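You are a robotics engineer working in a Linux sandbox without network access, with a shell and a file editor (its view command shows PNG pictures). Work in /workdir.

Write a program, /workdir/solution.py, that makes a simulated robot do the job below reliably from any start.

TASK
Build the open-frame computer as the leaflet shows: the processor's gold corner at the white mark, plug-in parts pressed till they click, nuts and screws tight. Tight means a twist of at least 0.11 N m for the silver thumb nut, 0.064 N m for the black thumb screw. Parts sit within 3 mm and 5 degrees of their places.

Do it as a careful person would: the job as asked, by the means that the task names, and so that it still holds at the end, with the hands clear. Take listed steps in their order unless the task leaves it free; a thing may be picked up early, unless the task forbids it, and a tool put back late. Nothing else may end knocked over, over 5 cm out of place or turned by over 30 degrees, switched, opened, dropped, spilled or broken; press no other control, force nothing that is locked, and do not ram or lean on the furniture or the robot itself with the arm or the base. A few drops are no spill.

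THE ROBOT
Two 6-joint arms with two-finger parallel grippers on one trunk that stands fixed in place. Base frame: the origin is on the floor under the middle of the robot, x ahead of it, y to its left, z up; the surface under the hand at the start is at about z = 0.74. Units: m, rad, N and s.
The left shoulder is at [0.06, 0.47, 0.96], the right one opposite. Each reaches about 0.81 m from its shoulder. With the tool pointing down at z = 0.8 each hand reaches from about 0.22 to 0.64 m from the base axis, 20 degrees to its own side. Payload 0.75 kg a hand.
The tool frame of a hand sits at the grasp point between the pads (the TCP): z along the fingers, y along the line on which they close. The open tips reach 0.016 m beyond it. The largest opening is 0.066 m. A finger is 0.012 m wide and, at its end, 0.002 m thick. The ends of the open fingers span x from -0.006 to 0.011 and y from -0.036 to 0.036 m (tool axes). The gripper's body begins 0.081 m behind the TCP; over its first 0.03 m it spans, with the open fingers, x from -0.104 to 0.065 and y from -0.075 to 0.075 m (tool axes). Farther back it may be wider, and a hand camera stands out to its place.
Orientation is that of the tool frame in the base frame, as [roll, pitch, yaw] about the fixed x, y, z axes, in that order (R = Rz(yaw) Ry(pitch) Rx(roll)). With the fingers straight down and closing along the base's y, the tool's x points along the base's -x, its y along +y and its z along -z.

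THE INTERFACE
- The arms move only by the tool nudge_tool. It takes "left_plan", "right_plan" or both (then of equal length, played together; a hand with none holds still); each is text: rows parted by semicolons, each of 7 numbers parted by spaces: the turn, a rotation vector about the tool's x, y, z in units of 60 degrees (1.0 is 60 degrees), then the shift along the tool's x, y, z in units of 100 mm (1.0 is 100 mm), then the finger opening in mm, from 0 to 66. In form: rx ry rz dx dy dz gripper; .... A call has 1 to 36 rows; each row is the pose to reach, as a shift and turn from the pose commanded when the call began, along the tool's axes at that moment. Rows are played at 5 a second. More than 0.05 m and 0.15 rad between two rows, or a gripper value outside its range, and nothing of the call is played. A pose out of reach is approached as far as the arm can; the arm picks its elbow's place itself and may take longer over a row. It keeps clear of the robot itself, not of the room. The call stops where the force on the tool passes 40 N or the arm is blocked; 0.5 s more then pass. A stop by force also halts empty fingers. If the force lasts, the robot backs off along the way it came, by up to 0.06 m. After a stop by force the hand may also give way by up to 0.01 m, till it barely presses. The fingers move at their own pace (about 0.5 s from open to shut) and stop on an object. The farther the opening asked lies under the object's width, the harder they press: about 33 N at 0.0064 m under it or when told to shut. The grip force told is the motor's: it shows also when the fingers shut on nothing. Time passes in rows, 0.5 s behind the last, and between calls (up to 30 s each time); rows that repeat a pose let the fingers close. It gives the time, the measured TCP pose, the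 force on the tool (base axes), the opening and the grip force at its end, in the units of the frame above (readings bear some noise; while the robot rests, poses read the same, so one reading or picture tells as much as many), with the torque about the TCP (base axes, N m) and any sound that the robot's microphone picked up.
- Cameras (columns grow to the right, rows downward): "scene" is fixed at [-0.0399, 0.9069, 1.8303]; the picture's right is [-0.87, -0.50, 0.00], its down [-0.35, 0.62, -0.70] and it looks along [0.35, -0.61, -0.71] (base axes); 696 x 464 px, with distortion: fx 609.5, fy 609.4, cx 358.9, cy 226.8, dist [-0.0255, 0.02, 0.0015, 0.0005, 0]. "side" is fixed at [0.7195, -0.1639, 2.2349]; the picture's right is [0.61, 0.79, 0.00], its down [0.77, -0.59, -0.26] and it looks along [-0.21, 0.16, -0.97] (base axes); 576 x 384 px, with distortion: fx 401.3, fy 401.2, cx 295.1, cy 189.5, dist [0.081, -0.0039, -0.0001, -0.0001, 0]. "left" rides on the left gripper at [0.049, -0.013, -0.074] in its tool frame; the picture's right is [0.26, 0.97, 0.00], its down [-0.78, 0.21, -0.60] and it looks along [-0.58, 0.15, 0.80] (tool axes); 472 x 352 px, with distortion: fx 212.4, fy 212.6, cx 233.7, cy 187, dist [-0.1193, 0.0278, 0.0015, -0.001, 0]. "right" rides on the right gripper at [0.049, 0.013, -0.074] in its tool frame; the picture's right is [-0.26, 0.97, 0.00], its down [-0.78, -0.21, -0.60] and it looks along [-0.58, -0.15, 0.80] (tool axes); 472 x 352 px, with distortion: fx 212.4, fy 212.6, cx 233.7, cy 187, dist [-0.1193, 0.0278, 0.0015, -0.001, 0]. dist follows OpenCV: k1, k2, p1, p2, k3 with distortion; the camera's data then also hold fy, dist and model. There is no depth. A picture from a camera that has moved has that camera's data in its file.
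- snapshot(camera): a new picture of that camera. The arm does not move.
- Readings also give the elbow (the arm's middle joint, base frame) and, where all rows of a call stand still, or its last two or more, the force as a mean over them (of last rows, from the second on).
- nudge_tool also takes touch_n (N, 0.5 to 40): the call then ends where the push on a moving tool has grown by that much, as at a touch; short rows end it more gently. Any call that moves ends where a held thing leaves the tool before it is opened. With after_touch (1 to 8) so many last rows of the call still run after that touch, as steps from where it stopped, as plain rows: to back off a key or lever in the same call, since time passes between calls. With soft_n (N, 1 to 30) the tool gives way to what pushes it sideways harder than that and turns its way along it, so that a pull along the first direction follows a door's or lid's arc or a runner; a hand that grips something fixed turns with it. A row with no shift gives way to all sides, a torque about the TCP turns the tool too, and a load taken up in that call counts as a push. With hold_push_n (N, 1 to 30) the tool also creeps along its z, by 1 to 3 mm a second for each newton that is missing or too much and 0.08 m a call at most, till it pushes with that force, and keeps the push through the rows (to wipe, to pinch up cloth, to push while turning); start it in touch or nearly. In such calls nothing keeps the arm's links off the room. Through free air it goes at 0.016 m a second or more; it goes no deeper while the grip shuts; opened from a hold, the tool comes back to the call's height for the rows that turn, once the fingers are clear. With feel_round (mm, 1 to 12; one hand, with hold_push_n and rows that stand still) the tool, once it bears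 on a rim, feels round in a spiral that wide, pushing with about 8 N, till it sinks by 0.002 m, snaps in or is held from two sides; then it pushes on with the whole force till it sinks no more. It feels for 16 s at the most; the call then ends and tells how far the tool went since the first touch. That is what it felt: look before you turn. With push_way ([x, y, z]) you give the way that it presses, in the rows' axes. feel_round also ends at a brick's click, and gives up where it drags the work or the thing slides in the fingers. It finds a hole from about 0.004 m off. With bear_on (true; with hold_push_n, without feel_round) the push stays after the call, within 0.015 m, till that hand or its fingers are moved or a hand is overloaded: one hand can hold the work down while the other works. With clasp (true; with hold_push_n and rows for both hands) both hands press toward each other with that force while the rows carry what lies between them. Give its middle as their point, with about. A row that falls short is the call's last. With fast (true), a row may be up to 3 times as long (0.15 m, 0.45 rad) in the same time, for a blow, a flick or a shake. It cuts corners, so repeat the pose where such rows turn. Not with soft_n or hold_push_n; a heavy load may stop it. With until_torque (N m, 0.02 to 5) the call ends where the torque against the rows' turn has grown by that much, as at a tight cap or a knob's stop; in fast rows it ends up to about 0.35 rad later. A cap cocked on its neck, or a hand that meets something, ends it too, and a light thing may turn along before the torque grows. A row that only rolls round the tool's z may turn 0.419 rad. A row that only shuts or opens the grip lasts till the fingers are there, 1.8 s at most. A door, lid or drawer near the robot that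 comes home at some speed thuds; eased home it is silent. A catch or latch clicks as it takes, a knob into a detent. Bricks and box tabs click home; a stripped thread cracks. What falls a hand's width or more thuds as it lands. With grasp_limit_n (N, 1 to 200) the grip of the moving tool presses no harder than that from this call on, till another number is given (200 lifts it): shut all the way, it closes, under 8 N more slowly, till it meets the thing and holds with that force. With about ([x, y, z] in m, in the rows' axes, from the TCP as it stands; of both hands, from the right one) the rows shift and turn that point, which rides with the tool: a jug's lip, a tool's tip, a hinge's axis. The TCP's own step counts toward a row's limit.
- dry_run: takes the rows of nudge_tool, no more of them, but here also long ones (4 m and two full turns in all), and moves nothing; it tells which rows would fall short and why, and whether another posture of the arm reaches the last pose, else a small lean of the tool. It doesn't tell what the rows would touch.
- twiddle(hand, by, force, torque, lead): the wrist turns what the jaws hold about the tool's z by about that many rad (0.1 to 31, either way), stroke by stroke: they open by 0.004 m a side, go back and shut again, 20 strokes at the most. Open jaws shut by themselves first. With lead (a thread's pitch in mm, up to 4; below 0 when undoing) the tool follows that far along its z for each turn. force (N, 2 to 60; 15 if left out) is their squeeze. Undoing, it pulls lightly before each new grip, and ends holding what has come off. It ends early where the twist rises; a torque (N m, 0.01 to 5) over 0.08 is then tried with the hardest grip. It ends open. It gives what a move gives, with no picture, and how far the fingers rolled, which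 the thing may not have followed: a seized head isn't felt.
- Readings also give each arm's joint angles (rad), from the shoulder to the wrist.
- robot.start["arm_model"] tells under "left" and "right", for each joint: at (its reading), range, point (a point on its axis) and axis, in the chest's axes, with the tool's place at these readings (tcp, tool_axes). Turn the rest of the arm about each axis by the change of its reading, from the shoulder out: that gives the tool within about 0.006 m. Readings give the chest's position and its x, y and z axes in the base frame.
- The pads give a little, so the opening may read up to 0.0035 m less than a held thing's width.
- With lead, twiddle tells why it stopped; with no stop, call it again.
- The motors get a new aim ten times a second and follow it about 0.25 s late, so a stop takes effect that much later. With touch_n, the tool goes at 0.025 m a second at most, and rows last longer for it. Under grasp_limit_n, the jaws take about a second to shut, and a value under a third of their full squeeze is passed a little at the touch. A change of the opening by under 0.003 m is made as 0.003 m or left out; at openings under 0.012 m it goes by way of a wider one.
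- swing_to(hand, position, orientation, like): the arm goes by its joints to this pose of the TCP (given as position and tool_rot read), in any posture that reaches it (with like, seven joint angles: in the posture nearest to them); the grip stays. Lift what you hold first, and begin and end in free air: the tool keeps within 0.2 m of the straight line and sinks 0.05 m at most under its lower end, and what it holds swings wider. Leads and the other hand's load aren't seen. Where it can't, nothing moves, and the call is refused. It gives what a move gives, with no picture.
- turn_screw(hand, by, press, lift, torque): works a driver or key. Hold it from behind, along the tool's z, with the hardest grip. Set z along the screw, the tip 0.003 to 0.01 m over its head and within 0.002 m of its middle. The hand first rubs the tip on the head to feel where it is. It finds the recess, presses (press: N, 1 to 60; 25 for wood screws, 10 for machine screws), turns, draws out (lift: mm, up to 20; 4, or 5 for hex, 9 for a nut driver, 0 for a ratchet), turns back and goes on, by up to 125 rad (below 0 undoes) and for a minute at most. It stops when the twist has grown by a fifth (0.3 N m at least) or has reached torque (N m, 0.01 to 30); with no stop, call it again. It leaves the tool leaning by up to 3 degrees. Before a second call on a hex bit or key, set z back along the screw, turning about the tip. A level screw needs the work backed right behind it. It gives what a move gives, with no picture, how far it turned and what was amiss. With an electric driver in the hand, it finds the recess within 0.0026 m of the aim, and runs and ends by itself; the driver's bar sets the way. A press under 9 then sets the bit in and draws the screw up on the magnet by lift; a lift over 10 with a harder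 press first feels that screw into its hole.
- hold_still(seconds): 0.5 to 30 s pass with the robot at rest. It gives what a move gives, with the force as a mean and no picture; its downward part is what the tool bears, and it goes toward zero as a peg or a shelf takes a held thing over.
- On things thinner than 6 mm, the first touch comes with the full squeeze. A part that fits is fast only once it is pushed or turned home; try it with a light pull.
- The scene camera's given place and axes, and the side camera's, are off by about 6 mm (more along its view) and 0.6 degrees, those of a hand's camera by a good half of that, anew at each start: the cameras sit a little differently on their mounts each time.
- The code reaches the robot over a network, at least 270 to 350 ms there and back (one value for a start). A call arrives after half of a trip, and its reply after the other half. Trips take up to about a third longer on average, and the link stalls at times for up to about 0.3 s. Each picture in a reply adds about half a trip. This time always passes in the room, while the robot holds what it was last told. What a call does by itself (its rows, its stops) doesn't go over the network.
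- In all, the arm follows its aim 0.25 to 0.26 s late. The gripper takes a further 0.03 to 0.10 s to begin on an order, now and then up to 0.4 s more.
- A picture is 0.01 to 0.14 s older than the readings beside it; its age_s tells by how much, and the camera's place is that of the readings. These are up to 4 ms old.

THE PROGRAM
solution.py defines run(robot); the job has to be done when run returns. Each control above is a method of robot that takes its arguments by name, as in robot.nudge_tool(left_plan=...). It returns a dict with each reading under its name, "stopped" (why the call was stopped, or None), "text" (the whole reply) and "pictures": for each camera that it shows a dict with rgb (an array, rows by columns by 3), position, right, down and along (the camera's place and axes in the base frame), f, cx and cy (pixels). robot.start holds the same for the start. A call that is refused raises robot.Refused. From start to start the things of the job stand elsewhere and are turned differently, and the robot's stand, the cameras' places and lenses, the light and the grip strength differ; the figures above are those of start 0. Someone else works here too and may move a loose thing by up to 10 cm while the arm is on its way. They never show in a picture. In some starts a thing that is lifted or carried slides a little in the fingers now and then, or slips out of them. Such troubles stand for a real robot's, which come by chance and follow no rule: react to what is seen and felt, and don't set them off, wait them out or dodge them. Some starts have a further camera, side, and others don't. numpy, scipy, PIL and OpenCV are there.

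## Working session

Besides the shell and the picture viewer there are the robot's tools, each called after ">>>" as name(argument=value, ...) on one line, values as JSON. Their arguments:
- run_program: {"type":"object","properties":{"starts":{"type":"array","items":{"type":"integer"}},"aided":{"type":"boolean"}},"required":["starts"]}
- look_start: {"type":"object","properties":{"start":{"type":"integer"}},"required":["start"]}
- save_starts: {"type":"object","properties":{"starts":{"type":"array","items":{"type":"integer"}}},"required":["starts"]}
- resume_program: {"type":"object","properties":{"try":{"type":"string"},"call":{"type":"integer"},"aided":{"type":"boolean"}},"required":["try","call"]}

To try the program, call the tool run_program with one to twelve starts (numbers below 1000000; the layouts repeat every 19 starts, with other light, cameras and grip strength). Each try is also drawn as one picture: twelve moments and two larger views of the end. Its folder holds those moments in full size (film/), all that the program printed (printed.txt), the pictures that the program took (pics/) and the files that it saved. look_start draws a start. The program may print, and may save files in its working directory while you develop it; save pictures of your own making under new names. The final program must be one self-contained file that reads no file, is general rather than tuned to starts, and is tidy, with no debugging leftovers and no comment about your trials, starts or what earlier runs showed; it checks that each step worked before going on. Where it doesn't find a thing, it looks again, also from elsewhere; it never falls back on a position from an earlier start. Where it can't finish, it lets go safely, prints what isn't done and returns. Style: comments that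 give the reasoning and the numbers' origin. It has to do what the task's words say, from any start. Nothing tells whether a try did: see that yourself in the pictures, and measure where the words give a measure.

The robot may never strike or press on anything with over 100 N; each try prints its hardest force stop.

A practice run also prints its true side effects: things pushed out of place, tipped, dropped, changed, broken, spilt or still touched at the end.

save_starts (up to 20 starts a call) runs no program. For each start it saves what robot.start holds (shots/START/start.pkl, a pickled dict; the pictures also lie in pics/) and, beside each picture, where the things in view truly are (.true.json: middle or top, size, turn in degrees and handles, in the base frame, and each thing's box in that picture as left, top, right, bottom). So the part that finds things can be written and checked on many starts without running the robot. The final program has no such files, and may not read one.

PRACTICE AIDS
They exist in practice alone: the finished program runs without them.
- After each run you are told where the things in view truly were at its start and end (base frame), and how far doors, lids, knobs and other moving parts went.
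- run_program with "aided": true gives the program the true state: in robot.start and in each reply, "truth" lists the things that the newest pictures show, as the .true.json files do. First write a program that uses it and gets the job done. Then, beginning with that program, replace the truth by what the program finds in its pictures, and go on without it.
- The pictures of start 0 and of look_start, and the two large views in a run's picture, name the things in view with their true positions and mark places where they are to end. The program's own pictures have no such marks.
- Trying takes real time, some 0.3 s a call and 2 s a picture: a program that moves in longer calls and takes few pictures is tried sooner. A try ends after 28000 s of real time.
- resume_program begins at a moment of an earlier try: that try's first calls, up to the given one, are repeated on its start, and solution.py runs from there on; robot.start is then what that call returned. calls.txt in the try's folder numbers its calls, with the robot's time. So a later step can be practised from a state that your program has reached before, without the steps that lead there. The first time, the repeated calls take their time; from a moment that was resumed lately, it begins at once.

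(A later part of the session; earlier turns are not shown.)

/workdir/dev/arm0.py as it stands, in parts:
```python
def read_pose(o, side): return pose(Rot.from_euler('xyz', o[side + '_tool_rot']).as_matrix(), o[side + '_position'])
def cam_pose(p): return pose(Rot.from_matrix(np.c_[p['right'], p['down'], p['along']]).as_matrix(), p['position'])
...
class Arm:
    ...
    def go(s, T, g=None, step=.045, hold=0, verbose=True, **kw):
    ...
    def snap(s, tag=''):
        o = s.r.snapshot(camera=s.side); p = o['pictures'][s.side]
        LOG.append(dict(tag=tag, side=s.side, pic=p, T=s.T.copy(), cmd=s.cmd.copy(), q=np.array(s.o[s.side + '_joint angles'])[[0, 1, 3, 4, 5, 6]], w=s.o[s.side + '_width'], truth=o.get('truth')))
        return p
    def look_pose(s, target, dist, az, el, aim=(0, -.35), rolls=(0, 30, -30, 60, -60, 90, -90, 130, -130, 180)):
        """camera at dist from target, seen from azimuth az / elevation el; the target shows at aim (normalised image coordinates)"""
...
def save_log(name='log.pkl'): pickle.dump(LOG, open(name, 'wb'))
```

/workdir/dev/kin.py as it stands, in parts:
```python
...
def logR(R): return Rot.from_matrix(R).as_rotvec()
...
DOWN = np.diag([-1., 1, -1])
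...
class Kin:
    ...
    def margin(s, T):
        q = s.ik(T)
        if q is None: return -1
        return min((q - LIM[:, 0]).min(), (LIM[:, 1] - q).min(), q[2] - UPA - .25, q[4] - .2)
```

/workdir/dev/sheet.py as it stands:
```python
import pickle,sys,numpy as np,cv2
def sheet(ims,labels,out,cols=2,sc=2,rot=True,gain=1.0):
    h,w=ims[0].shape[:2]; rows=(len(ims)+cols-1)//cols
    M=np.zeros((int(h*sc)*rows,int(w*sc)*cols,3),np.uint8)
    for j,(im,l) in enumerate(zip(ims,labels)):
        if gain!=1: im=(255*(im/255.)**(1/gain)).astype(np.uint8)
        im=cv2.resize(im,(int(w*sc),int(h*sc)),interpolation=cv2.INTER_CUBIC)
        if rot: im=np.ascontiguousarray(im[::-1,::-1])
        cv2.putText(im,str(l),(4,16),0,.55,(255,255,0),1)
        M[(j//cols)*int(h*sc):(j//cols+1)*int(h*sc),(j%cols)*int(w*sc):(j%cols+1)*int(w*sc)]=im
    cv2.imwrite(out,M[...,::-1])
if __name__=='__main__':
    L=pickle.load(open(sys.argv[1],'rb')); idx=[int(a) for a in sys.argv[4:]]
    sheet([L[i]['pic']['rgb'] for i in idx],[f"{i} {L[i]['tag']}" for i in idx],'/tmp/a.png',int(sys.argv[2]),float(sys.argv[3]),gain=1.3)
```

View /tmp/a.png

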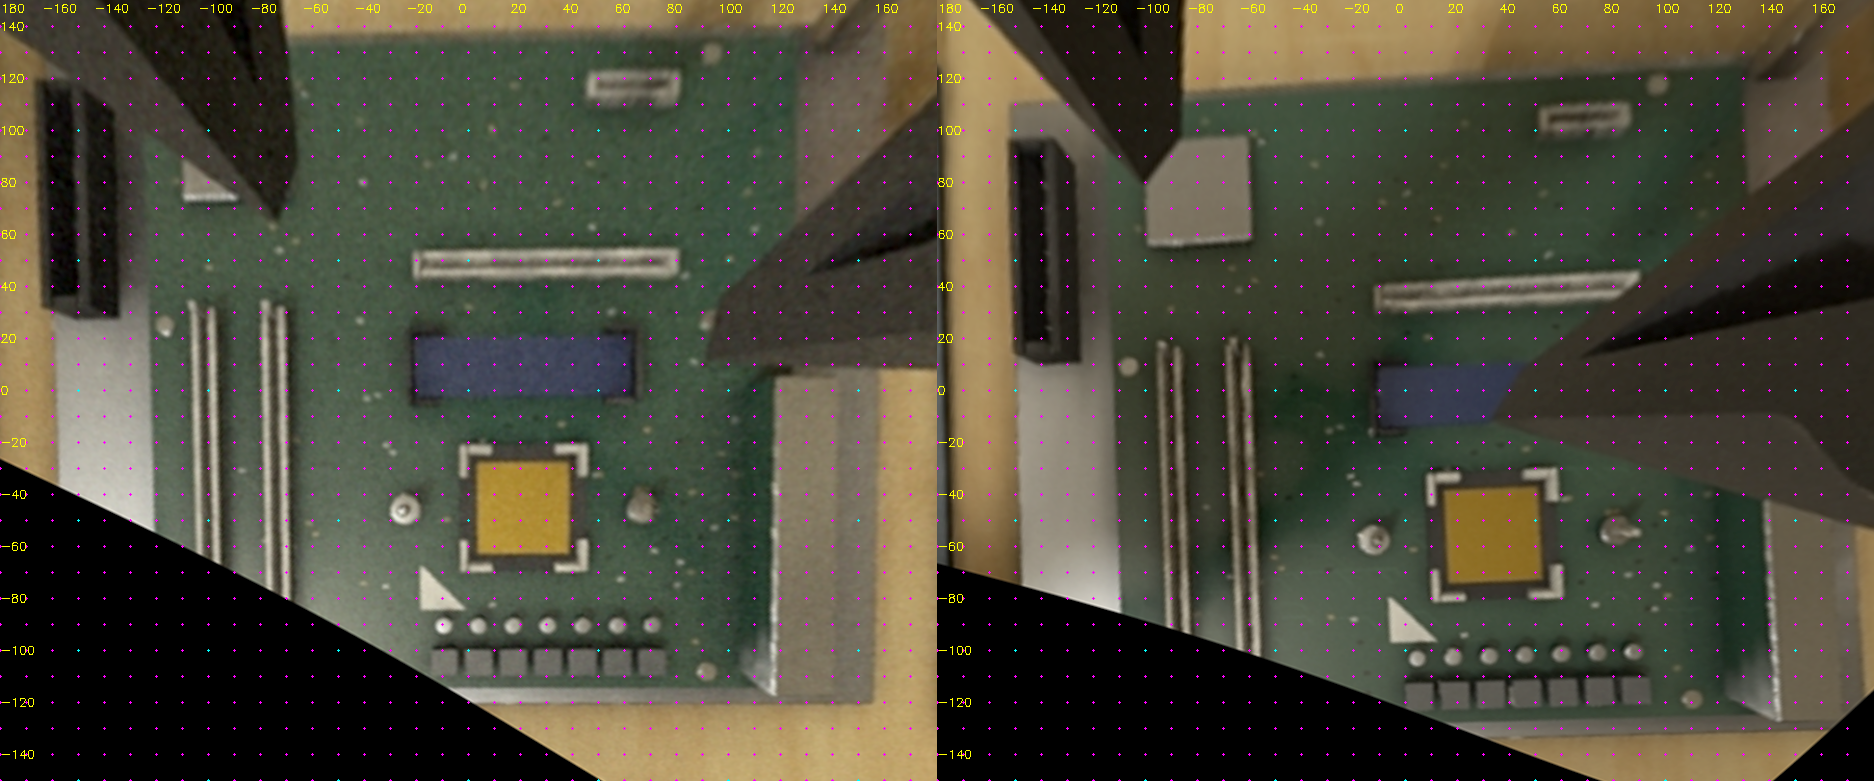

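```bash
cd /workdir; mkdir -p src; cat > src/a_geom.py <<'E'
import itertools

import cv2
import numpy as np
from scipy.ndimage import gaussian_filter1d
from scipy.spatial import ConvexHull
from scipy.spatial.transform import Rotation

MM = 0.001
DEG = np.pi / 180
X, Y, Z = np.eye(3)
RANDOM = np.random.default_rng(0)


# ----------------------------------------------------------------------------------------------
# Poses: 4 x 4 matrices in metres. A small change of a pose is six numbers, a shift and a
# rotation vector, both in the parent's axes and about the pose's own origin.
# ----------------------------------------------------------------------------------------------

def norm(v):
    return float(np.linalg.norm(v))


def unit(v):
    return np.asarray(v, float) / norm(v)


def turn(w):
    return cv2.Rodrigues(np.asarray(w, float))[0]


def turn_of(R):
    return Rotation.from_matrix(R).as_rotvec()


def rx(degrees):
    return turn(X * degrees * DEG)


def ry(degrees):
    return turn(Y * degrees * DEG)


def rz(degrees):
    return turn(Z * degrees * DEG)


def pose(R=np.eye(3), p=(0, 0, 0)):
    T = np.eye(4)
    T[:3, :3], T[:3, 3] = R, p
    return T


def at(x, y, z, R=np.eye(3)):
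    """A pose whose place is given in millimetres."""
    return pose(R, np.array([x, y, z]) * MM)


def inv(T):
    return pose(T[:3, :3].T, -T[:3, :3].T @ T[:3, 3])


def apply(T, points):
    return np.asarray(points) @ T[:3, :3].T + T[:3, 3]


def moved(T, shift):
    return pose(T[:3, :3], T[:3, 3] + shift)


def changed(T, d):
    return pose(turn(d[3:]) @ T[:3, :3], T[:3, 3] + d[:3])


def change(A, B):
    """The change that takes pose A to pose B."""
    return np.r_[B[:3, 3] - A[:3, 3], turn_of(B[:3, :3] @ A[:3, :3].T)]


def lever(r):
    """Carries a small change to a point that lies r away on the same rigid body."""
    A = np.eye(6)
    A[:3, 3:] = [[0, r[2], -r[1]], [-r[2], 0, r[0]], [r[1], -r[0], 0]]
    return A


def both(R):
    return np.kron(np.eye(2), R)


def spread(shift, angle):
    """The covariance of a pose from standard deviations in mm and degrees (one or three each)."""
    return np.diag(np.r_[np.ones(3) * shift * MM, np.ones(3) * angle * DEG] ** 2)


def angle_between(a, b):
    return float(np.arccos(np.clip(unit(a) @ unit(b), -1, 1)))


def aligning(a, b):
    """The smallest rotation that takes direction a to direction b."""
    return Rotation.align_vectors([b], [a])[0].as_matrix()


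# ----------------------------------------------------------------------------------------------
# Shapes: every thing is a list of convex solids, each the hull of its corners (mm) and a material.
# ----------------------------------------------------------------------------------------------

def box(material, x, y, z):
    """Each of x, y, z is a range, or a half width about zero."""
    spans = [(-s, s) if np.isscalar(s) else s for s in (x, y, z)]
    return [(np.array(list(itertools.product(*spans)), float), material)]


def prism(material, outline, span, axis=2):
    """A convex outline in the other two axes, drawn out along one axis."""
    return [(np.array([np.insert(np.array(p, float), axis, h) for h in span for p in outline]), material)]


def rod(material, centre, radius, span, axis=2, end_radius=None, sides=16):
    """A cylinder, or with end_radius a cone."""
    a = (np.arange(sides) + 0.5) * 2 * np.pi / sides
    ring = np.c_[np.cos(a), np.sin(a)] / np.cos(np.pi / sides) ** 0.5
    radii = radius, radius if end_radius is None else end_radius
    return [(np.vstack([np.insert(ring * r + centre, axis, h, axis=1) for r, h in zip(radii, span)]), material)]


def placed(solids, *shifts):
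    return [(points + shift, material) for shift in shifts for points, material in solids]


def mirrored(solids, *axes):
    for axis in axes:
        solids = solids + [(points * np.where(np.arange(3) == axis, -1, 1), m) for points, m in solids]
    return solids


class Shape:
    """Solids prepared for ray casting, distance tests and edge tracking."""

    def __init__(self, solids):
        self.corners = [points * MM for points, _ in solids]
        self.material = np.array([MATERIAL[m] for _, m in solids])
        self.points = np.vstack(self.corners)
        self.low = np.array([c.min(0) for c in self.corners])
        self.high = np.array([c.max(0) for c in self.corners])
        self.centre = (self.low.min(0) + self.high.max(0)) / 2
        self.radius = norm(self.high.max(0) - self.centre)
        planes, edges, skin, first = [], [], [], 0
        for k, corners in enumerate(self.corners):
            hull = ConvexHull(corners)
            eq = hull.equations
            planes.append(eq[np.unique(eq.round(5), axis=0, return_index=True)[1]])
            for i, j in zip(*np.nonzero(hull.neighbors > np.arange(len(eq))[:, None])):
                other = hull.neighbors[i, j]
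                if eq[i, :3] @ eq[other, :3] < 0.9999:
                    edges.append((*(np.delete(hull.simplices[i], j) + first), k, *eq[i, :3], *eq[other, :3]))
            skin += [(*corners[s].ravel(), *e[:3], k) for s, e in zip(hull.simplices, eq)]
            first += len(corners)
        most = max(len(p) for p in planes)
        self.planes = np.array([p[np.arange(most) % len(p)] for p in planes], np.float32)
        self.skin = np.array(skin)
        self.sample_edges(np.array(edges))

    def sample_edges(self, edges, step=1.5 * MM):
        """Points along the edges; the golden-ratio rank thins them evenly at any viewing distance."""
        ends = edges[:, :2].astype(int)
        along = self.points[ends[:, 1]] - self.points[ends[:, 0]]
        length = np.linalg.norm(along, axis=1)
        count = np.clip(np.round(length / step), 1, 200).astype(int)
        e = np.repeat(np.arange(len(edges)), count)
        share = np.concatenate([(np.arange(n) + 0.5) / n for n in count])
        point = self.points[ends[e, 0]] + along[e] * share[:, None]
        bare = self.distance(point, MM) > -0.05 * MM
        e = e[bare]
        self.edge_ends, self.edge_share, self.edge_point = ends[e], share[bare], point[bare]
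        self.edge_step = (along / count[:, None])[e]
        self.edge_faces = edges[e, 3:].reshape(-1, 2, 3)
        self.edge_solid = edges[e, 2].astype(int)
        self.edge_rank = np.arange(len(e)) * 0.618034 % 1

    def surface(self, count):
        """Random points of the outer surface: places, normals, materials and the area each stands for."""
        corners = self.skin[:, :9].reshape(-1, 3, 3)
        area = np.linalg.norm(np.cross(corners[:, 1] - corners[:, 0], corners[:, 2] - corners[:, 0]), axis=1) / 2
        k = np.searchsorted(np.cumsum(area), (np.arange(count) + 0.5) / count * area.sum())
        point = np.einsum('nk,nkd->nd', np.random.default_rng(1).dirichlet(np.ones(3), count), corners[k])
        normal = self.skin[k, 9:12]
        bare = self.distance(point + normal * 0.1 * MM, MM) > 0
        return point[bare], normal[bare], self.material[self.skin[k[bare], 12].astype(int)], area.sum() / count

    def distance(self, points, reach):
        """How far each point is outside the shape (negative inside), up to reach."""
        result = np.full(len(points), reach)
        close = np.nonzero(((points > self.low.min(0) - reach) & (points < self.high.max(0) + reach)).all(1))[0]
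        if len(close):
            p = points[close].astype(np.float32)
            near = np.ones((len(p), len(self.low)), bool)
            for a in range(3):
                near &= (p[:, a, None] > self.low[:, a] - reach) & (p[:, a, None] < self.high[:, a] + reach)
            i, k = np.nonzero(near)
            planes = self.planes[k]
            np.minimum.at(result, close[i], (np.einsum('nfd,nd->nf', planes[..., :3], p[i]) + planes[..., 3]).max(1))
        return result

    def cast(self, eye, rays):
        """First hits of rays from one point: which rays hit, how far along, the solid and the normal."""
        rays = rays.astype(np.float32)
        with np.errstate(divide='ignore', invalid='ignore'):
            enter, leave = np.float32(0), np.float32(np.inf)
            for a in range(3):
                t0, t1 = ((end[:, a] - eye[a]).astype(np.float32) / rays[:, a, None] for end in (self.low, self.high))
                enter, leave = np.maximum(enter, np.minimum(t0, t1)), np.minimum(leave, np.maximum(t0, t1))
            i, k = np.nonzero(enter <= leave)
            slope = np.einsum('nfd,nd->nf', self.planes[k, :, :3], rays[i])
            t = -(self.planes[..., :3] @ eye + self.planes[..., 3]).astype(np.float32)[k] / slope
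        entries = np.where(slope < 0, t, -np.inf)
        enter, leave = entries.max(1), np.where(slope >= 0, t, np.inf).min(1)
        hits = np.nonzero((enter <= leave) & (enter > 0))[0]
        hits = hits[np.lexsort((enter[hits], i[hits]))]
        hits = hits[np.unique(i[hits], return_index=True)[1]]
        return i[hits], enter[hits], k[hits], self.planes[k[hits], entries[hits].argmax(1), :3]
E
cat > src/b_mat.py <<'E'


# Materials: the usual colour (sRGB) of a face that looks up, and whether it mirrors its
# surroundings, in which case an edge on it may go from light to dark either way.
MATERIALS = dict(
    unknown=(110, 100, 85, True), hand=(35, 33, 30, False), wood=(185, 150, 90, False),
    mat=(72, 75, 78, False), board=(52, 72, 48, False), metal=(135, 122, 100, True),
    white=(185, 172, 145, False), black=(28, 26, 22, False), grey=(72, 66, 58, False),
    gold=(160, 115, 15, False), blue=(48, 48, 75, False), navy=(12, 35, 78, False),
    red=(135, 15, 8, False), orange=(175, 80, 22, False), teal=(20, 110, 85, False),
    purple=(75, 25, 75, False), copper=(125, 62, 22, False), fins=(70, 62, 50, True),
    sky=(60, 115, 140, False))
MATERIAL = {name: k for k, name in enumerate(MATERIALS)}
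COLOUR = np.array([m[:3] for m in MATERIALS.values()], np.float32)
SHINY = np.array([m[3] for m in MATERIALS.values()])
E
cat > src/d_vision.py <<'E'


# ----------------------------------------------------------------------------------------------
# Pictures, and fitting a shape's edges to them.
# ----------------------------------------------------------------------------------------------

def opponent(rgb):
    """Log brightness and two log colour ratios: a change of light only shifts the first."""
    r, g, b = np.moveaxis(np.log(np.asarray(rgb, np.float32) + 12), -1, 0)
    return np.stack([(r + g + b) / 3, 1.2 * (r - g), 0.6 * (r + g) - 1.2 * b], -1)


class View:
    """A picture without its lens distortion. T is the camera's pose, scene the (shape, pose) pairs in it."""

    def __init__(self, picture):
        height, width = picture['rgb'].shape[:2]
        self.f = picture['f']
        # Barrel distortion squeezes the rim, so the straightened picture needs a border.
        border = 48 if picture['dist'][0] < -0.05 else 0
        self.size = np.array([width, height]) + 2 * border
        self.middle = np.array([picture['cx'], picture['cy']]) + border
        raw = np.array([[self.f, 0, picture['cx']], [0, picture['fy'], picture['cy']], [0, 0, 1]])
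        flat = np.array([[self.f, 0, self.middle[0]], [0, self.f, self.middle[1]], [0, 0, 1]])
        u, v = cv2.initUndistortRectifyMap(raw, np.array(picture['dist'], float), None, flat,
                                           tuple(map(int, self.size)), cv2.CV_32FC1)
        self.rgb = cv2.remap(picture['rgb'], u, v, cv2.INTER_CUBIC, borderMode=cv2.BORDER_REPLICATE)
        self.valid = (u > 2) & (v > 2) & (u < width - 3) & (v < height - 3)
        self.image = opponent(self.rgb)
        self.T = pose(Rotation.from_matrix(np.c_[picture['right'], picture['down'], picture['along']]).as_matrix(),
                      picture['position'])
        self.scene = {}

    def project(self, points):
        """Pixels and depths of points given in the base frame."""
        p = (points - self.T[:3, 3]) @ self.T[:3, :3]
        return p[..., :2] / np.maximum(p[..., 2:], 1e-3) * self.f + self.middle, p[..., 2]

    def rays(self, pixels):
        """Directions in the base frame, one unit of depth long."""
        flat = (pixels - self.middle) / self.f
        return np.concatenate([flat, np.ones_like(flat[..., :1])], -1) @ self.T[:3, :3].T

    def lookup(self, plane, pixels):
        u, v = (np.clip(np.rint(pixels[..., a]), 0, self.size[a] - 1).astype(int) for a in (0, 1))
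        return plane[v, u]

    def inside(self, pixels):
        return self.lookup(self.valid, pixels) & (pixels >= 0).all(-1) & (pixels < self.size).all(-1)

    def cast(self, pixels, scene):
        """What the scene shows at these pixels: depth, index of the thing (-1: none), material, normal."""
        rays = self.rays(pixels.reshape(-1, 2))
        lengths = np.linalg.norm(rays, axis=1)
        depth, thing = np.full(len(rays), np.inf), np.full(len(rays), -1)
        material, normal = np.zeros(len(rays), int), np.zeros((len(rays), 3))
        for n, (shape, T) in enumerate(scene.values()):
            to_centre = apply(T, shape.centre) - self.T[:3, 3]
            gap = to_centre @ to_centre - shape.radius ** 2
            near = np.nonzero(rays @ to_centre >= (lengths * np.sqrt(gap) if gap > 0 else -np.inf))[0]
            for part in np.array_split(near, 1 + len(near) // 20000) if len(near) else ():
                i, t, solid, face = shape.cast(apply(inv(T), self.T[:3, 3]), rays[part] @ T[:3, :3])
                front = t < depth[part[i]]
                i = part[i[front]]
                depth[i], thing[i], material[i] = t[front], n, shape.material[solid[front]]
                normal[i] = face[front] @ T[:3, :3].T
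        size = pixels.shape[:-1]
        return depth.reshape(size), thing.reshape(size), material.reshape(size), normal.reshape(*size, 3)


def shaded(material, normal):
    """Expected colours: the light comes from above, so upright faces are about a quarter darker."""
    return COLOUR[material] * (0.75 + 0.25 * normal[..., 2:]).astype(np.float32)


class Edges:
    """The visible edge points of one thing, each with how well the picture fits at offsets across it."""
    HALF, RANGE = 6, 16  # samples on each side: of the expected profile, of the search

    def __init__(self, view, name, T, step, most=700):
        shape = view.scene[name][0]
        scene = {**view.scene, name: (shape, T)}
        self.step = step
        facing = np.einsum('nkd,nd->nk', shape.edge_faces, apply(inv(T), view.T[:3, 3]) - shape.edge_point) > 0
        sharp = (shape.edge_faces[:, 0] * shape.edge_faces[:, 1]).sum(1) < 0.85
        k = np.nonzero(np.where(sharp, facing.any(1), facing[:, 0] != facing[:, 1]))[0]
        points = apply(T, shape.edge_point[k])
        pixels, depth = view.project(points)
        along = view.project(points + shape.edge_step[k] @ T[:3, :3].T)[0] - pixels
        length = np.linalg.norm(along, axis=1) * (view.inside(pixels) & (depth > 0.02))
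        pitch = max(3, 2 * step, length.sum() / (2.5 * most))
        keep = np.nonzero(shape.edge_rank[k] < length / pitch)[0]
        seen = view.cast(pixels[keep], scene)[0] > depth[keep] - 0.7 * MM
        keep = keep[seen]
        along = along[keep] / length[keep, None]
        across = along[:, ::-1] * [1, -1]

        offsets = (np.arange(2 * self.HALF) - self.HALF + 0.5) * step
        far, thing, material, normal = view.cast(pixels[keep, None] + offsets[:, None] * across[:, None], scene)
        own = thing == list(scene).index(name)
        a, b = self.HALF - 1, self.HALF
        same = material[:, a] == material[:, b]
        real = (own[:, a] | own[:, b]) & ~(same & ((normal[:, a] * normal[:, b]).sum(1) > 0.9))
        # Where a hand passes in front, its rough outline could be taken for the thing's.
        real &= ~(~own & (material == MATERIAL['hand']) & (far < depth[keep, None] + 3 * MM)).any(1)
        keep, along, across = keep[real], along[real], across[real]
        self.index, self.pixels, self.across = k[keep], pixels[keep], across
        self.count = len(keep)
        if self.count == 0:
            return
        self.either_way = (same | SHINY[material[:, a]] | SHINY[material[:, b]])[real]
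        self.weight = np.where(self.either_way, 0.5, 1.0)
        self.match(view, along, opponent(shaded(material[real], normal[real])))

        # Pixels across the edge for each metre that the point moves, then for each change of the pose.
        flat = (self.pixels - view.middle) / view.f
        self.pull = np.c_[across, -(across * flat).sum(1)] @ view.T[:3, :3].T * (view.f / depth[keep, None])
        self.J = np.c_[self.pull, np.cross(points[keep] - T[:3, 3], self.pull)]

    def match(self, view, along, expected):
        """Correlates the expected change of colour across each edge with the picture's, at every offset."""
        step, reach = self.step, self.HALF + self.RANGE
        offsets = (np.arange(2 * reach) - reach + 0.5) * step
        line = self.pixels[:, None] + offsets[:, None] * self.across[:, None]
        image = cv2.GaussianBlur(view.image, (0, 0), max(0.5, 0.8 * step))
        profile = sum(cv2.remap(image, (line + along[:, None] * s * max(1, step)).astype(np.float32), None,
                                cv2.INTER_LINEAR, borderMode=cv2.BORDER_REPLICATE) for s in (-1, 0, 1)) / 3
        slope = np.lib.stride_tricks.sliding_window_view(np.diff(profile, axis=1), 2 * self.HALF - 1, axis=1)
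        taps = np.arange(2 * self.HALF - 1) - self.HALF + 1
        window, blur = np.exp(-taps ** 2 / 32), max(1, 0.95 / step)
        wanted = gaussian_filter1d(np.diff(expected, axis=1), blur, axis=1, mode='constant')
        bump = np.exp(-taps ** 2 / (2 * blur ** 2))
        # A contrast of about 0.12 in log units is where an edge begins to stand out of the grain.
        energy = np.sqrt(np.einsum('nsct,t->ns', slope ** 2, window) + 0.12 ** 2 / (3.5 * blur))
        signed = np.einsum('nsct,ntc->ns', slope, wanted * window[:, None])
        signed /= np.sqrt(np.einsum('ntc,t->n', wanted ** 2, window) + 1e-6)[:, None]
        plain = np.linalg.norm(slope @ (bump * window), axis=2) / np.sqrt(bump ** 2 @ window)
        self.fit = np.clip(np.where(self.either_way[:, None], plain, signed) / energy, 0, 1) ** 3

        # The nearest peak of the fit for each offset, to a fraction of a sample.
        f, grid = self.fit, np.arange(2 * self.RANGE + 1)
        left, mid, right = f[:, :-2], f[:, 1:-1], f[:, 2:]
        top = (mid >= left) & (mid > right) & (mid > 0.1)
        self.peak_at = (grid[1:-1] - self.RANGE + 0.5 * (right - left) / (2 * mid - left - right + 1e-6)) * step
        self.peak = mid * top

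    def score(self, changes):
        """The summed fit after each of many changes of the pose."""
        k = np.rint(changes @ self.J.T / self.step).astype(int) + self.RANGE
        inside = (k >= 0) & (k <= 2 * self.RANGE)
        return np.where(inside, self.fit[np.arange(self.count), np.clip(k, 0, 2 * self.RANGE)], 0.1) @ self.weight

    def targets(self, offsets, width):
        """For points at these offsets: the offset of the edge that each belongs to, and how sure that is."""
        vote = self.peak * np.exp(-0.5 * np.minimum(((self.peak_at - offsets[:, None]) / width) ** 2, 60))
        best = (np.arange(self.count), vote.argmax(1))
        return self.peak_at[best], vote[best] * self.weight


class Fit:
    """The pose of one thing in one view, from a guess T with covariance cov."""
    # Neighbouring edge points err alike, so each counts as if it were good to only this many pixels.
    PIXEL = 1.6

    def __init__(self, view, name, T, cov):
        self.T, self.info, self.quality, self.count = T, np.zeros((6, 6)), 0.0, 0
        prior = np.linalg.inv(cov)
        edges = Edges(view, name, T, 1.0, 300)
        if edges.count < 8:
            return
        doubt = np.sqrt(np.einsum('ni,ij,nj->n', edges.J, cov, edges.J).mean())
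        steps = [s for s, least in ((3.0, 14), (2.0, 6), (1.0, 1.5)) if doubt > least] + [0.7, 0.5]
        for step in steps:
            edges = Edges(view, name, self.T, step, 400 if step >= 1 else 700)
            if edges.count < 8:
                self.T, self.info = T, np.zeros((6, 6))
                return
            so_far = change(T, self.T)
            starts = self.scatter(edges, prior, so_far) if step >= 1 else [np.zeros(6)]
            results = [self.polish(edges, prior, so_far, d) for d in starts]
            _, d, self.info, sure = max(results, key=lambda r: r[0])
            self.T = changed(self.T, d)
        self.edges, self.sure = edges, sure
        self.count, self.quality = edges.count, sure.sum() / edges.weight.sum()

    @staticmethod
    def scatter(edges, prior, so_far):
        """Random changes within the prior and the edges' search range; the best are starts for polishing."""
        cov = np.linalg.inv(prior + edges.J.T @ edges.J / edges.count / (0.3 * edges.RANGE * edges.step) ** 2)
        root = np.linalg.cholesky(cov)
        best = np.zeros((1, 6))
        for size in (1.2, 0.5, 0.25):
            tries = np.vstack([best, best[RANDOM.integers(len(best), size=700)]
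                               + RANDOM.normal(size=(700, 6)) @ root.T * size])
            merit = edges.score(tries) - np.einsum('ni,ij,nj->n', tries + so_far, prior, tries + so_far)
            best = tries[np.argsort(-merit)[:12]]
        return [np.zeros(6), *best[:9:3]]

    def polish(self, edges, prior, so_far, d):
        for width in np.array([2.5, 2, 1.6, 1.4, 1.2, 1.2]) * max(edges.step, 0.7):
            target, sure = edges.targets(edges.J @ d, width)
            weighted = edges.J.T * sure / (self.PIXEL * max(edges.step, 1)) ** 2
            info = weighted @ edges.J
            d = np.linalg.solve(info + prior, weighted @ target - prior @ so_far)
        return sure.sum() - (d + so_far) @ prior @ (d + so_far), d, info, sure
E
cat > dev/build.py <<'E'
"""concatenate the sources into one module"""
import sys,glob,types
def text(files): return ''.join(open(f).read() for f in files)
def load(upto='z'):
    m=types.ModuleType('S'); 
    for f in sorted(glob.glob('/workdir/src/*.py')):
        if f.split('/')[-1][0]<=upto: exec(compile(open(f).read(),f,'exec'),m.__dict__)
    return m
if __name__=='__main__':
    open('/workdir/solution.py','w').write(text(sorted(glob.glob('/workdir/src/*.py'))+sys.argv[1:]))
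E
cat > dev/e2.py <<'E'
def run(robot):
    R = Arm(robot, 'right'); L = Arm(robot, 'left')
    t0 = time.time()
    truth = {}
    for t in robot.start['truth']: truth.setdefault(t['name'], []).append(np.array(t['centre']))
    def survey(A, name, tgt, views, zmin):
        for dist, az, el in views:
            for k in range(12):
                b = A.look_pose(tgt, dist + .01 * k, az, el)
                if b is not None and b[2] >= zmin: break
            else: print('skip', name, dist, az, el, b and b[2]); continue
            T = b[1]
            if np.linalg.norm(logR(T[:3, :3].T @ A.cmd[:3, :3])) > .9 or np.linalg.norm(T[:3, 3] - A.cmd[:3, 3]) > .1:
                for U in (A.cmd.copy(), T.copy()):
                    U[2, 3] = max(U[2, 3], .93)
                    if A.k.margin(U) > 0: A.go(U, verbose=False)
            A.go(T, verbose=False); A.snap(name)
    R.go(pose(DOWN @ ry(-20), [.45, -.55, .95])); L.go(pose(DOWN @ ry(-20), [.55, .25, 1.0]))
    for g in (66, 44, 22, 0):
        for A in (L, R): A.go(A.cmd, g, hold=3); A.snap('fingers')
    for A in (L, R): A.go(A.cmd, 66, hold=3)
    for n in truth['silver thumb nut']: survey(R, 'nut', n, [(.11, 180, 80), (.11, 180, 50), (.11, -90, 45), (.11, 120, 50)], .778)
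    for n in truth['black thumb screw']: survey(R, 'screw', n, [(.11, 180, 80), (.11, 180, 50), (.11, -90, 45), (.11, 90, 50)], .778)
    survey(R, 'gpu', truth['graphics card'][0], [(.2, 180, 85), (.2, 180, 50), (.2, -135, 45), (.2, -90, 45), (.2, -45, 55), (.2, 135, 55)], .87)
    R.go(pose(DOWN, [.3, -.4, 1.05]))
    survey(L, 'cooler', truth['tower cooler'][0], [(.18, 180, 85), (.18, 180, 45), (.18, 135, 40), (.18, 90, 40), (.18, 45, 50), (.18, -135, 45), (.18, -90, 60)], .86)
    survey(L, 'fan', truth['cooler fan'][0], [(.18, 180, 80), (.16, 180, 35), (.16, 135, 40), (.18, 45, 50), (.18, 0, 60)], .855)
    survey(L, 'cpu', truth['processor'][0] + [.02, 0, 0], [(.11, 180, 85), (.11, 180, 50), (.11, 90, 40), (.11, 135, 45), (.11, -120, 55)], .79)
    save_log()
    print('real', time.time() - t0)
E
cat dev/kin.py dev/arm0.py dev/e2.py > solution.py
```

```text
(no output)
```

>>> run_program(starts=[4,13,9], aided=true)

```text
start 4: the program ran to its end; ended at 216 s after 139 calls; force stops 0; side effects: none; picture: runs/005_start4/film.png
truly, at the start (base frame, m): processor middle [0.297, 0.375, 0.756], turned -90.0 degrees; red socket frame middle [0.362, -0.255, 0.757], turned -90.0 degrees; cooler fan middle [0.422, 0.37, 0.792], turned -90.0 degrees; silver thumb nut middle [0.267, -0.209, 0.753], turned -107.0 degrees; silver thumb nut middle [0.253, -0.286, 0.748], turned -5.0 degrees; gold heat shield middle [0.357, 0.375, 0.752], turned -90.0 degrees; memory module middle [0.362, 0.28, 0.765], turned -90.0 degrees; memory module middle [0.362, 0.232, 0.765], turned -90.0 degrees; tower cooler middle [0.554, 0.398, 0.781], turned -105.0 degrees; sound card middle [0.439, -0.328, 0.8], turned -90.0 degrees; graphics card middle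 [0.594, -0.293, 0.763], turned -134.0 degrees; black thumb screw middle [0.222, -0.322, 0.747], turned 136.0 degrees; black thumb screw middle [0.248, -0.4, 0.747], turned 149.0 degrees; purple system disk middle [0.512, 0.245, 0.796], turned -90.0 degrees; open computer frame middle [0.407, 0.01, 0.801], turned -90.0 degrees; card holder middle [0.412, -0.3, 0.761], turned -90.0 degrees
truly, at the end (base frame, m): processor middle [0.297, 0.375, 0.756], turned -90.0 degrees; red socket frame middle [0.362, -0.255, 0.757], turned -90.0 degrees; cooler fan middle [0.422, 0.37, 0.792], turned -90.0 degrees; silver thumb nut middle [0.267, -0.209, 0.753], turned -107.0 degrees; silver thumb nut middle [0.253, -0.286, 0.748], turned -5.0 degrees; gold heat shield middle [0.357, 0.375, 0.752], turned -90.0 degrees; memory module middle [0.362, 0.28, 0.765], turned -90.0 degrees; memory module middle [0.362, 0.232, 0.765], turned -90.0 degrees; tower cooler middle [0.554, 0.398, 0.781], turned -105.0 degrees; sound card middle [0.439, -0.328, 0.8], turned -90.0 degrees; graphics card middle [0.594, -0.293, 0.763], turned -134.0 degrees; black thumb screw middle [0.222, -0.322, 0.747], turned 136.0 degrees; black thumb screw middle [0.248, -0.4, 0.747], turned 149.0 degrees; purple system disk middle [0.512, 0.245, 0.796], turned -90.0 degrees; memory holder middle [0.412, 0.32, 0.754], turned -90.0 degrees; green jack plug middle [0.517, 0.498, 0.747], turned -101.0 degrees
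right t 2.3 cmd [ 0.45 -0.55  0.95] err mm [-0.8  2.4  0.3] deg [-0.48 -0.11  0.35] F [0.5, 0.8, 2.8] w 0.0659  
left t 4.6 cmd [0.55 0.25 1.  ] err mm [-2.9 -0.5 -5.1] deg [ 0.37  1.09 -0.36] F [0.2, -0.3, -2.4] w 0.0659  
left t 6.2 cmd [0.55 0.25 1.  ] err mm [-2.5 -0.7 -4.8] deg [ 0.4   0.98 -0.25] F [0.4, -0.6, -1.3] w 0.0659  
right t 8.3 cmd [ 0.45 -0.55  0.95] err mm [-1.1  2.7 -1.2] deg [-0.54  0.    0.35] F [-1.0, -0.7, 2.0] w 0.0659  
left t 10.7 cmd [0.55 0.25 1.  ] err mm [-3.1 -0.5 -4.6] deg [ 0.27  1.21 -0.31] F [-5.4, 2.8, -2.7] w 0.0441  
right t 13.0 cmd [ 0.45 -0.55  0.95] err mm [-0.7  2.8 -1.3] deg [-0.74 -0.11  0.41] F [-0.9, 1.4, 2.1] w 0.0441  
left t 15.3 cmd [0.55 0.25 1.  ] err mm [-1.9  0.1 -3.8] deg [ 0.19  0.81 -0.2 ] F [1.4, -1.4, 0.7] w 0.0221  
right t 17.7 cmd [ 0.45 -0.55  0.95] err mm [-1.4  3.1 -3.1] deg [-0.95  0.17  0.46] F [-3.3, 0.9, 0.0] w 0.0221  
left t 20.0 cmd [0.55 0.25 1.  ] err mm [-2.   0.  -3.6] deg [ 0.19  0.81 -0.2 ] F [-2.0, 0.0, -2.2] w 0.0  
right t 22.3 cmd [ 0.45 -0.55  0.95] err mm [ 0.   2.5 -2.5] deg [-0.72 -0.11  0.46] F [2.8, 1.0, 0.9] w 0.0  
left t 24.9 cmd [0.55 0.25 1.  ] err mm [-2.  -0.4 -3. ] deg [ 0.19  0.81 -0.2 ] F [1.1, 0.2, -0.1] w 0.0659  
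right t 26.9 cmd [ 0.45 -0.55  0.95] err mm [-1.4  3.7 -3.2] deg [-1.09  0.17  0.57] F [2.0, 0.6, 2.1] w 0.0659  
skip gpu 0.2 -45 55 None
right t 143.6 cmd [ 0.3  -0.4   1.05] err mm [6.7 2.4 5.1] deg [-0.38 -0.57  0.49] F [6.3, 2.1, 2.7] w 0.0659  
real 229.91650986671448

start 13: the program ran to its end; ended at 212 s after 136 calls; force stops 0; side effects: none; picture: runs/005_start13/film.png
truly, at the start (base frame, m): processor middle [0.285, 0.389, 0.756], turned -87.0 degrees; red socket frame middle [0.362, -0.255, 0.757], turned -90.0 degrees; cooler fan middle [0.41, 0.391, 0.792], turned -87.0 degrees; silver thumb nut middle [0.292, -0.215, 0.753], turned -90.0 degrees; silver thumb nut middle [0.247, -0.255, 0.747], turned -137.0 degrees; gold heat shield middle [0.345, 0.392, 0.752], turned -87.0 degrees; memory module middle [0.355, 0.297, 0.765], turned -87.0 degrees; memory module middle [0.358, 0.249, 0.765], turned -87.0 degrees; tower cooler middle [0.593, 0.4, 0.776], turned 88.0 degrees; sound card middle [0.439, -0.328, 0.8], turned -90.0 degrees; graphics card middle [0.591, -0.262, 0.762], turned 87.0 degrees; black thumb screw middle [0.263, -0.304, 0.753], turned 63.0 degrees; black thumb screw middle [0.345, -0.397, 0.753], turned 46.0 degrees; purple system disk middle [0.507, 0.271, 0.796], turned -87.0 degrees; open computer frame middle [0.407, 0.01, 0.801], turned -90.0 degrees; card holder middle [0.412, -0.3, 0.761], turned -90.0 degrees
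truly, at the end (base frame, m): processor middle [0.285, 0.389, 0.756], turned -87.0 degrees; red socket frame middle [0.362, -0.255, 0.757], turned -90.0 degrees; cooler fan middle [0.41, 0.391, 0.792], turned -87.0 degrees; silver thumb nut middle [0.292, -0.215, 0.753], turned -90.0 degrees; silver thumb nut middle [0.247, -0.255, 0.747], turned -137.0 degrees; gold heat shield middle [0.345, 0.392, 0.752], turned -87.0 degrees; memory module middle [0.355, 0.297, 0.765], turned -87.0 degrees; memory module middle [0.358, 0.249, 0.765], turned -87.0 degrees; tower cooler middle [0.593, 0.4, 0.776], turned 88.0 degrees; sound card middle [0.439, -0.328, 0.8], turned -90.0 degrees; graphics card middle [0.591, -0.262, 0.762], turned 87.0 degrees; black thumb screw middle [0.263, -0.304, 0.753], turned 63.0 degrees; black thumb screw middle [0.388, -0.337, 0.753], turned -101.0 degrees; purple system disk middle [0.507, 0.271, 0.796], turned -87.0 degrees; memory holder middle [0.403, 0.34, 0.754], turned -87.0 degrees; green jack plug middle [0.517, 0.498, 0.747], turned -101.0 degrees
right t 2.5 cmd [ 0.45 -0.55  0.95] err mm [-3.   3.7  0.4] deg [-0.88  0.11  0.52] F [-0.8, 0.3, 2.8] w 0.066  
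left t 4.6 cmd [0.55 0.25 1.  ] err mm [-5.   2.7 -2.1] deg [ 0.14  1.09 -0.68] F [-11.9, 4.7, -3.2] w 0.066  
left t 6.3 cmd [0.55 0.25 1.  ] err mm [-3.4  2.  -1.7] deg [ 0.21  0.8  -0.47] F [-7.3, 3.6, -1.2] w 0.066  
right t 8.4 cmd [ 0.45 -0.55  0.95] err mm [-2.4  3.8 -0.4] deg [-1.05 -0.    0.68] F [-1.8, 0.1, 2.6] w 0.066  
left t 10.8 cmd [0.55 0.25 1.  ] err mm [-2.7  2.  -1.2] deg [ 0.29  0.69 -0.09] F [-6.6, 1.5, -1.6] w 0.0441  
right t 13.3 cmd [ 0.45 -0.55  0.95] err mm [-2.   2.9 -0.8] deg [-0.72 -0.11  0.46] F [0.3, -0.5, 2.2] w 0.0441  
left t 15.7 cmd [0.55 0.25 1.  ] err mm [-2.2  2.  -0.9] deg [0.33 0.63 0.03] F [-4.4, 2.4, -0.6] w 0.0219  
right t 18.0 cmd [ 0.45 -0.55  0.95] err mm [-1.6  3.9 -1.1] deg [-1.03 -0.23  0.57] F [2.4, 1.0, 2.8] w 0.0219  
left t 20.3 cmd [0.55 0.25 1.  ] err mm [-1.   0.5 -0.8] deg [ 0.69  0.29 -0.09] F [-0.1, -0.7, 1.5] w 0.0  
right t 22.6 cmd [ 0.45 -0.55  0.95] err mm [-2.   3.6 -1.6] deg [-0.95 -0.12  0.46] F [-0.6, 1.1, 1.7] w 0.0  
left t 25.2 cmd [0.55 0.25 1.  ] err mm [-1.   0.9 -1.2] deg [ 0.58  0.4  -0.09] F [0.9, -0.6, 1.7] w 0.0657  
right t 27.3 cmd [ 0.45 -0.55  0.95] err mm [-2.3  3.7 -1.8] deg [-1.11 -0.11  0.35] F [-0.6, 0.7, 0.9] w 0.066  
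skip gpu 0.2 -45 55 None
right t 144.6 cmd [ 0.3  -0.4   1.05] err mm [3.7 3.9 1.7] deg [-0.49 -0.17  0.21] F [5.6, 2.3, 3.0] w 0.066  
skip cooler 0.18 45 50 None
real 221.17557096481323

start 9: the program ran to its end; ended at 227 s after 139 calls; force stops 0; side effects: none; picture: runs/005_start9/film.png
truly, at the start (base frame, m): processor middle [0.295, 0.385, 0.756], turned -91.0 degrees; red socket frame middle [0.362, -0.255, 0.757], turned -90.0 degrees; cooler fan middle [0.42, 0.377, 0.792], turned -91.0 degrees; silver thumb nut middle [0.243, -0.197, 0.749], turned -87.0 degrees; silver thumb nut middle [0.294, -0.281, 0.753], turned 134.0 degrees; gold heat shield middle [0.355, 0.384, 0.752], turned -91.0 degrees; memory module middle [0.358, 0.289, 0.765], turned -91.0 degrees; memory module middle [0.357, 0.241, 0.765], turned -91.0 degrees; tower cooler middle [0.6, 0.349, 0.78], turned -24.0 degrees; sound card middle [0.439, -0.328, 0.8], turned -90.0 degrees; graphics card middle [0.572, -0.27, 0.764], turned 19.0 degrees; black thumb screw middle [0.269, -0.331, 0.753], turned 61.0 degrees; black thumb screw middle [0.328, -0.4, 0.753], turned 13.0 degrees; purple system disk middle [0.508, 0.251, 0.796], turned -91.0 degrees; open computer frame middle [0.407, 0.01, 0.801], turned -90.0 degrees; card holder middle [0.412, -0.3, 0.761], turned -90.0 degrees
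truly, at the end (base frame, m): processor middle [0.295, 0.385, 0.756], turned -91.0 degrees; red socket frame middle [0.362, -0.255, 0.757], turned -90.0 degrees; cooler fan middle [0.42, 0.377, 0.792], turned -91.0 degrees; silver thumb nut middle [0.243, -0.197, 0.749], turned -87.0 degrees; silver thumb nut middle [0.294, -0.281, 0.753], turned 134.0 degrees; gold heat shield middle [0.355, 0.384, 0.752], turned -91.0 degrees; memory module middle [0.358, 0.289, 0.765], turned -91.0 degrees; memory module middle [0.357, 0.241, 0.765], turned -91.0 degrees; tower cooler middle [0.6, 0.349, 0.78], turned -24.0 degrees; sound card middle [0.439, -0.328, 0.8], turned -90.0 degrees; graphics card middle [0.572, -0.27, 0.764], turned 19.0 degrees; black thumb screw middle [0.269, -0.331, 0.753], turned 61.0 degrees; purple system disk middle [0.508, 0.251, 0.796], turned -91.0 degrees; memory holder middle [0.409, 0.328, 0.754], turned -91.0 degrees; computer leaflet middle [0.793, -0.245, 0.873], turned -89.0 degrees; card holder middle [0.412, -0.3, 0.761], turned -90.0 degrees
right t 2.8 cmd [ 0.45 -0.55  0.95] err mm [-4.4  4.8 -4.4] deg [-0.9   0.98  0.31] F [-6.5, 3.2, -1.1] w 0.066  
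left t 5.3 cmd [0.55 0.25 1.  ] err mm [-3.6  1.2 -2.3] deg [ 0.56  0.92 -0.47] F [-10.3, 5.1, -1.5] w 0.066  
left t 7.0 cmd [0.55 0.25 1.  ] err mm [-2.9  0.6 -2.3] deg [ 0.59  0.8  -0.36] F [-10.3, 4.3, -2.1] w 0.066  
right t 9.3 cmd [ 0.45 -0.55  0.95] err mm [-2.4  4.2 -4.3] deg [-1.11  0.69  0.2 ] F [-4.5, 2.5, -0.7] w 0.066  
left t 11.8 cmd [0.55 0.25 1.  ] err mm [-1.9  0.2 -2.2] deg [ 0.59  0.69 -0.36] F [-10.9, 5.7, -4.1] w 0.0439  
right t 14.3 cmd [ 0.45 -0.55  0.95] err mm [-1.9  3.6 -3.6] deg [-1.05  0.57  0.2 ] F [-1.4, 0.4, 0.7] w 0.0439  
left t 17.0 cmd [0.55 0.25 1.  ] err mm [-1.5  0.  -1.9] deg [ 0.59  0.69 -0.36] F [-7.2, 3.2, -2.2] w 0.022  
right t 19.5 cmd [ 0.45 -0.55  0.95] err mm [-1.7  4.  -3.5] deg [-1.23  0.63  0.2 ] F [-4.5, 2.5, -0.8] w 0.022  
left t 22.0 cmd [0.55 0.25 1.  ] err mm [-1.3 -0.3 -1.9] deg [ 0.59  0.69 -0.36] F [-6.4, 3.8, -1.2] w 0.0  
right t 24.5 cmd [ 0.45 -0.55  0.95] err mm [-0.9  3.7 -3.2] deg [-1.17  0.4   0.2 ] F [-1.6, 1.0, 0.7] w 0.0  
left t 27.1 cmd [0.55 0.25 1.  ] err mm [-1.1 -0.5 -1.9] deg [ 0.59  0.69 -0.36] F [-6.9, 3.1, -1.5] w 0.0658  
right t 29.2 cmd [ 0.45 -0.55  0.95] err mm [-0.7  3.9 -3.1] deg [-1.26  0.4   0.09] F [-0.5, 0.5, -0.3] w 0.066  
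right t 152.4 cmd [ 0.3  -0.4   1.05] err mm [ 299.8   82.7 -144.4] deg [ 15.39  23.33 166.  ] F [17.3, 1.9, 7.2] w 0.066  ['right hand out of reach, approached as far as the arm can: row 1 (row 1: joint 2, 3, 6 at its end (1 is at the shoulder); short by 0.014 m and 0.122 rad)']
skip cooler 0.18 45 50 None
real 233.88330388069153
```

```bash
ls -la /workdir/runs /workdir/runs/*/log.pkl
```

```text
-rw-r--r-- 1 agent agent 23077925 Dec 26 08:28 /workdir/runs/004_start10/log.pkl
-rw-r--r-- 1 agent agent 22576288 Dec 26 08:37 /workdir/runs/005_start13/log.pkl
-rw-r--r-- 1 agent agent 23077898 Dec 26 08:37 /workdir/runs/005_start4/log.pkl
-rw-r--r-- 1 agent agent 23077919 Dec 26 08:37 /workdir/runs/005_start9/log.pkl

/workdir/runs:
total 32
drwxr-xr-x 8 agent agent 4096 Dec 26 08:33 .
drwxr-xr-x 8 agent agent 4096 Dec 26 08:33 ..
drwxr-xr-x 3 agent agent 4096 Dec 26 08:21 002_start10
drwxr-xr-x 4 agent agent 4096 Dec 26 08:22 003_start10
drwxr-xr-x 4 agent agent 4096 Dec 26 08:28 004_start10
drwxr-xr-x 4 agent agent 4096 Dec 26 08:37 005_start13
drwxr-xr-x 4 agent agent 4096 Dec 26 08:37 005_start4
drwxr-xr-x 4 agent agent 4096 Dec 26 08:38 005_start9
```

```bash
cd /workdir; cat > dev/crop.py <<'E'
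import sys; sys.path.insert(0,'/workdir/dev')
from util import *
LOGS={}
def log(n):
    import glob
    if n not in LOGS: LOGS[n]=pickle.load(open(glob.glob(f'/workdir/runs/{n}/log.pkl')[0],'rb'))
    return LOGS[n]
def crops(items,box,sc,cols,gain=1.5,out='/tmp/a.png'):
    x0,y0,x1,y1=box
    sheet([log(n)[i]['pic']['rgb'][y0:y1,x0:x1] for n,i in items],[f'{n[4:]} {i}' for n,i in items],out,cols,sc,gain=gain)
E
python3 - <<'E'
import sys; sys.path.insert(0,'/workdir/dev')
from crop import *
for n in('005_start4','005_start13','005_start9'): print([(i,l['tag']) for i,l in enumerate(log(n))])
crops([('005_start4',i) for i in (9,12,13,14,16,17,18,21)]+[('005_start9',i) for i in (8,9,10,11,13,16,17,21)],(180,55,290,165),3,4)
crops([('005_start4',i) for i in (30,31,33)]+[('005_start13',i) for i in (29,31,32)]+[('005_start9',i) for i in (29,31,32)],(130,20,340,200),2.4,3,out='/tmp/b.png')
E
```

```text
[(0, 'fingers'), (1, 'fingers'), (2, 'fingers'), (3, 'fingers'), (4, 'fingers'), (5, 'fingers'), (6, 'fingers'), (7, 'fingers'), (8, 'nut'), (9, 'nut'), (10, 'nut'), (11, 'nut'), (12, 'nut'), (13, 'nut'), (14, 'nut'), (15, 'nut'), (16, 'screw'), (17, 'screw'), (18, 'screw'), (19, 'screw'), (20, 'screw'), (21, 'screw'), (22, 'screw'), (23, 'screw'), (24, 'gpu'), (25, 'gpu'), (26, 'gpu'), (27, 'gpu'), (28, 'gpu'), (29, 'cooler'), (30, 'cooler'), (31, 'cooler'), (32, 'cooler'), (33, 'cooler'), (34, 'cooler'), (35, 'cooler'), (36, 'fan'), (37, 'fan'), (38, 'fan'), (39, 'fan'), (40, 'fan'), (41, 'cpu'), (42, 'cpu'), (43, 'cpu'), (44, 'cpu'), (45, 'cpu')]
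[(0, 'fingers'), (1, 'fingers'), (2, 'fingers'), (3, 'fingers'), (4, 'fingers'), (5, 'fingers'), (6, 'fingers'), (7, 'fingers'), (8, 'nut'), (9, 'nut'), (10, 'nut'), (11, 'nut'), (12, 'nut'), (13, 'nut'), (14, 'nut'), (15, 'nut'), (16, 'screw'), (17, 'screw'), (18, 'screw'), (19, 'screw'), (20, 'screw'), (21, 'screw'), (22, 'screw'), (23, 'screw'), (24, 'gpu'), (25, 'gpu'), (26, 'gpu'), (27, 'gpu'), (28, 'gpu'), (29, 'cooler'), (30, 'cooler'), (31, 'cooler'), (32, 'cooler'), (33, 'cooler'), (34, 'cooler'), (35, 'fan'), (36, 'fan'), (37, 'fan'), (38, 'fan'), (39, 'fan'), (40, 'cpu'), (41, 'cpu'), (42, 'cpu'), (43, 'cpu'), (44, 'cpu')]
[(0, 'fingers'), (1, 'fingers'), (2, 'fingers'), (3, 'fingers'), (4, 'fingers'), (5, 'fingers'), (6, 'fingers'), (7, 'fingers'), (8, 'nut'), (9, 'nut'), (10, 'nut'), (11, 'nut'), (12, 'nut'), (13, 'nut'), (14, 'nut'), (15, 'nut'), (16, 'screw'), (17, 'screw'), (18, 'screw'), (19, 'screw'), (20, 'screw'), (21, 'screw'), (22, 'screw'), (23, 'screw'), (24, 'gpu'), (25, 'gpu'), (26, 'gpu'), (27, 'gpu'), (28, 'gpu'), (29, 'gpu'), (30, 'cooler'), (31, 'cooler'), (32, 'cooler'), (33, 'cooler'), (34, 'cooler'), (35, 'cooler'), (36, 'fan'), (37, 'fan'), (38, 'fan'), (39, 'fan'), (40, 'fan'), (41, 'cpu'), (42, 'cpu'), (43, 'cpu'), (44, 'cpu'), (45, 'cpu')]
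```

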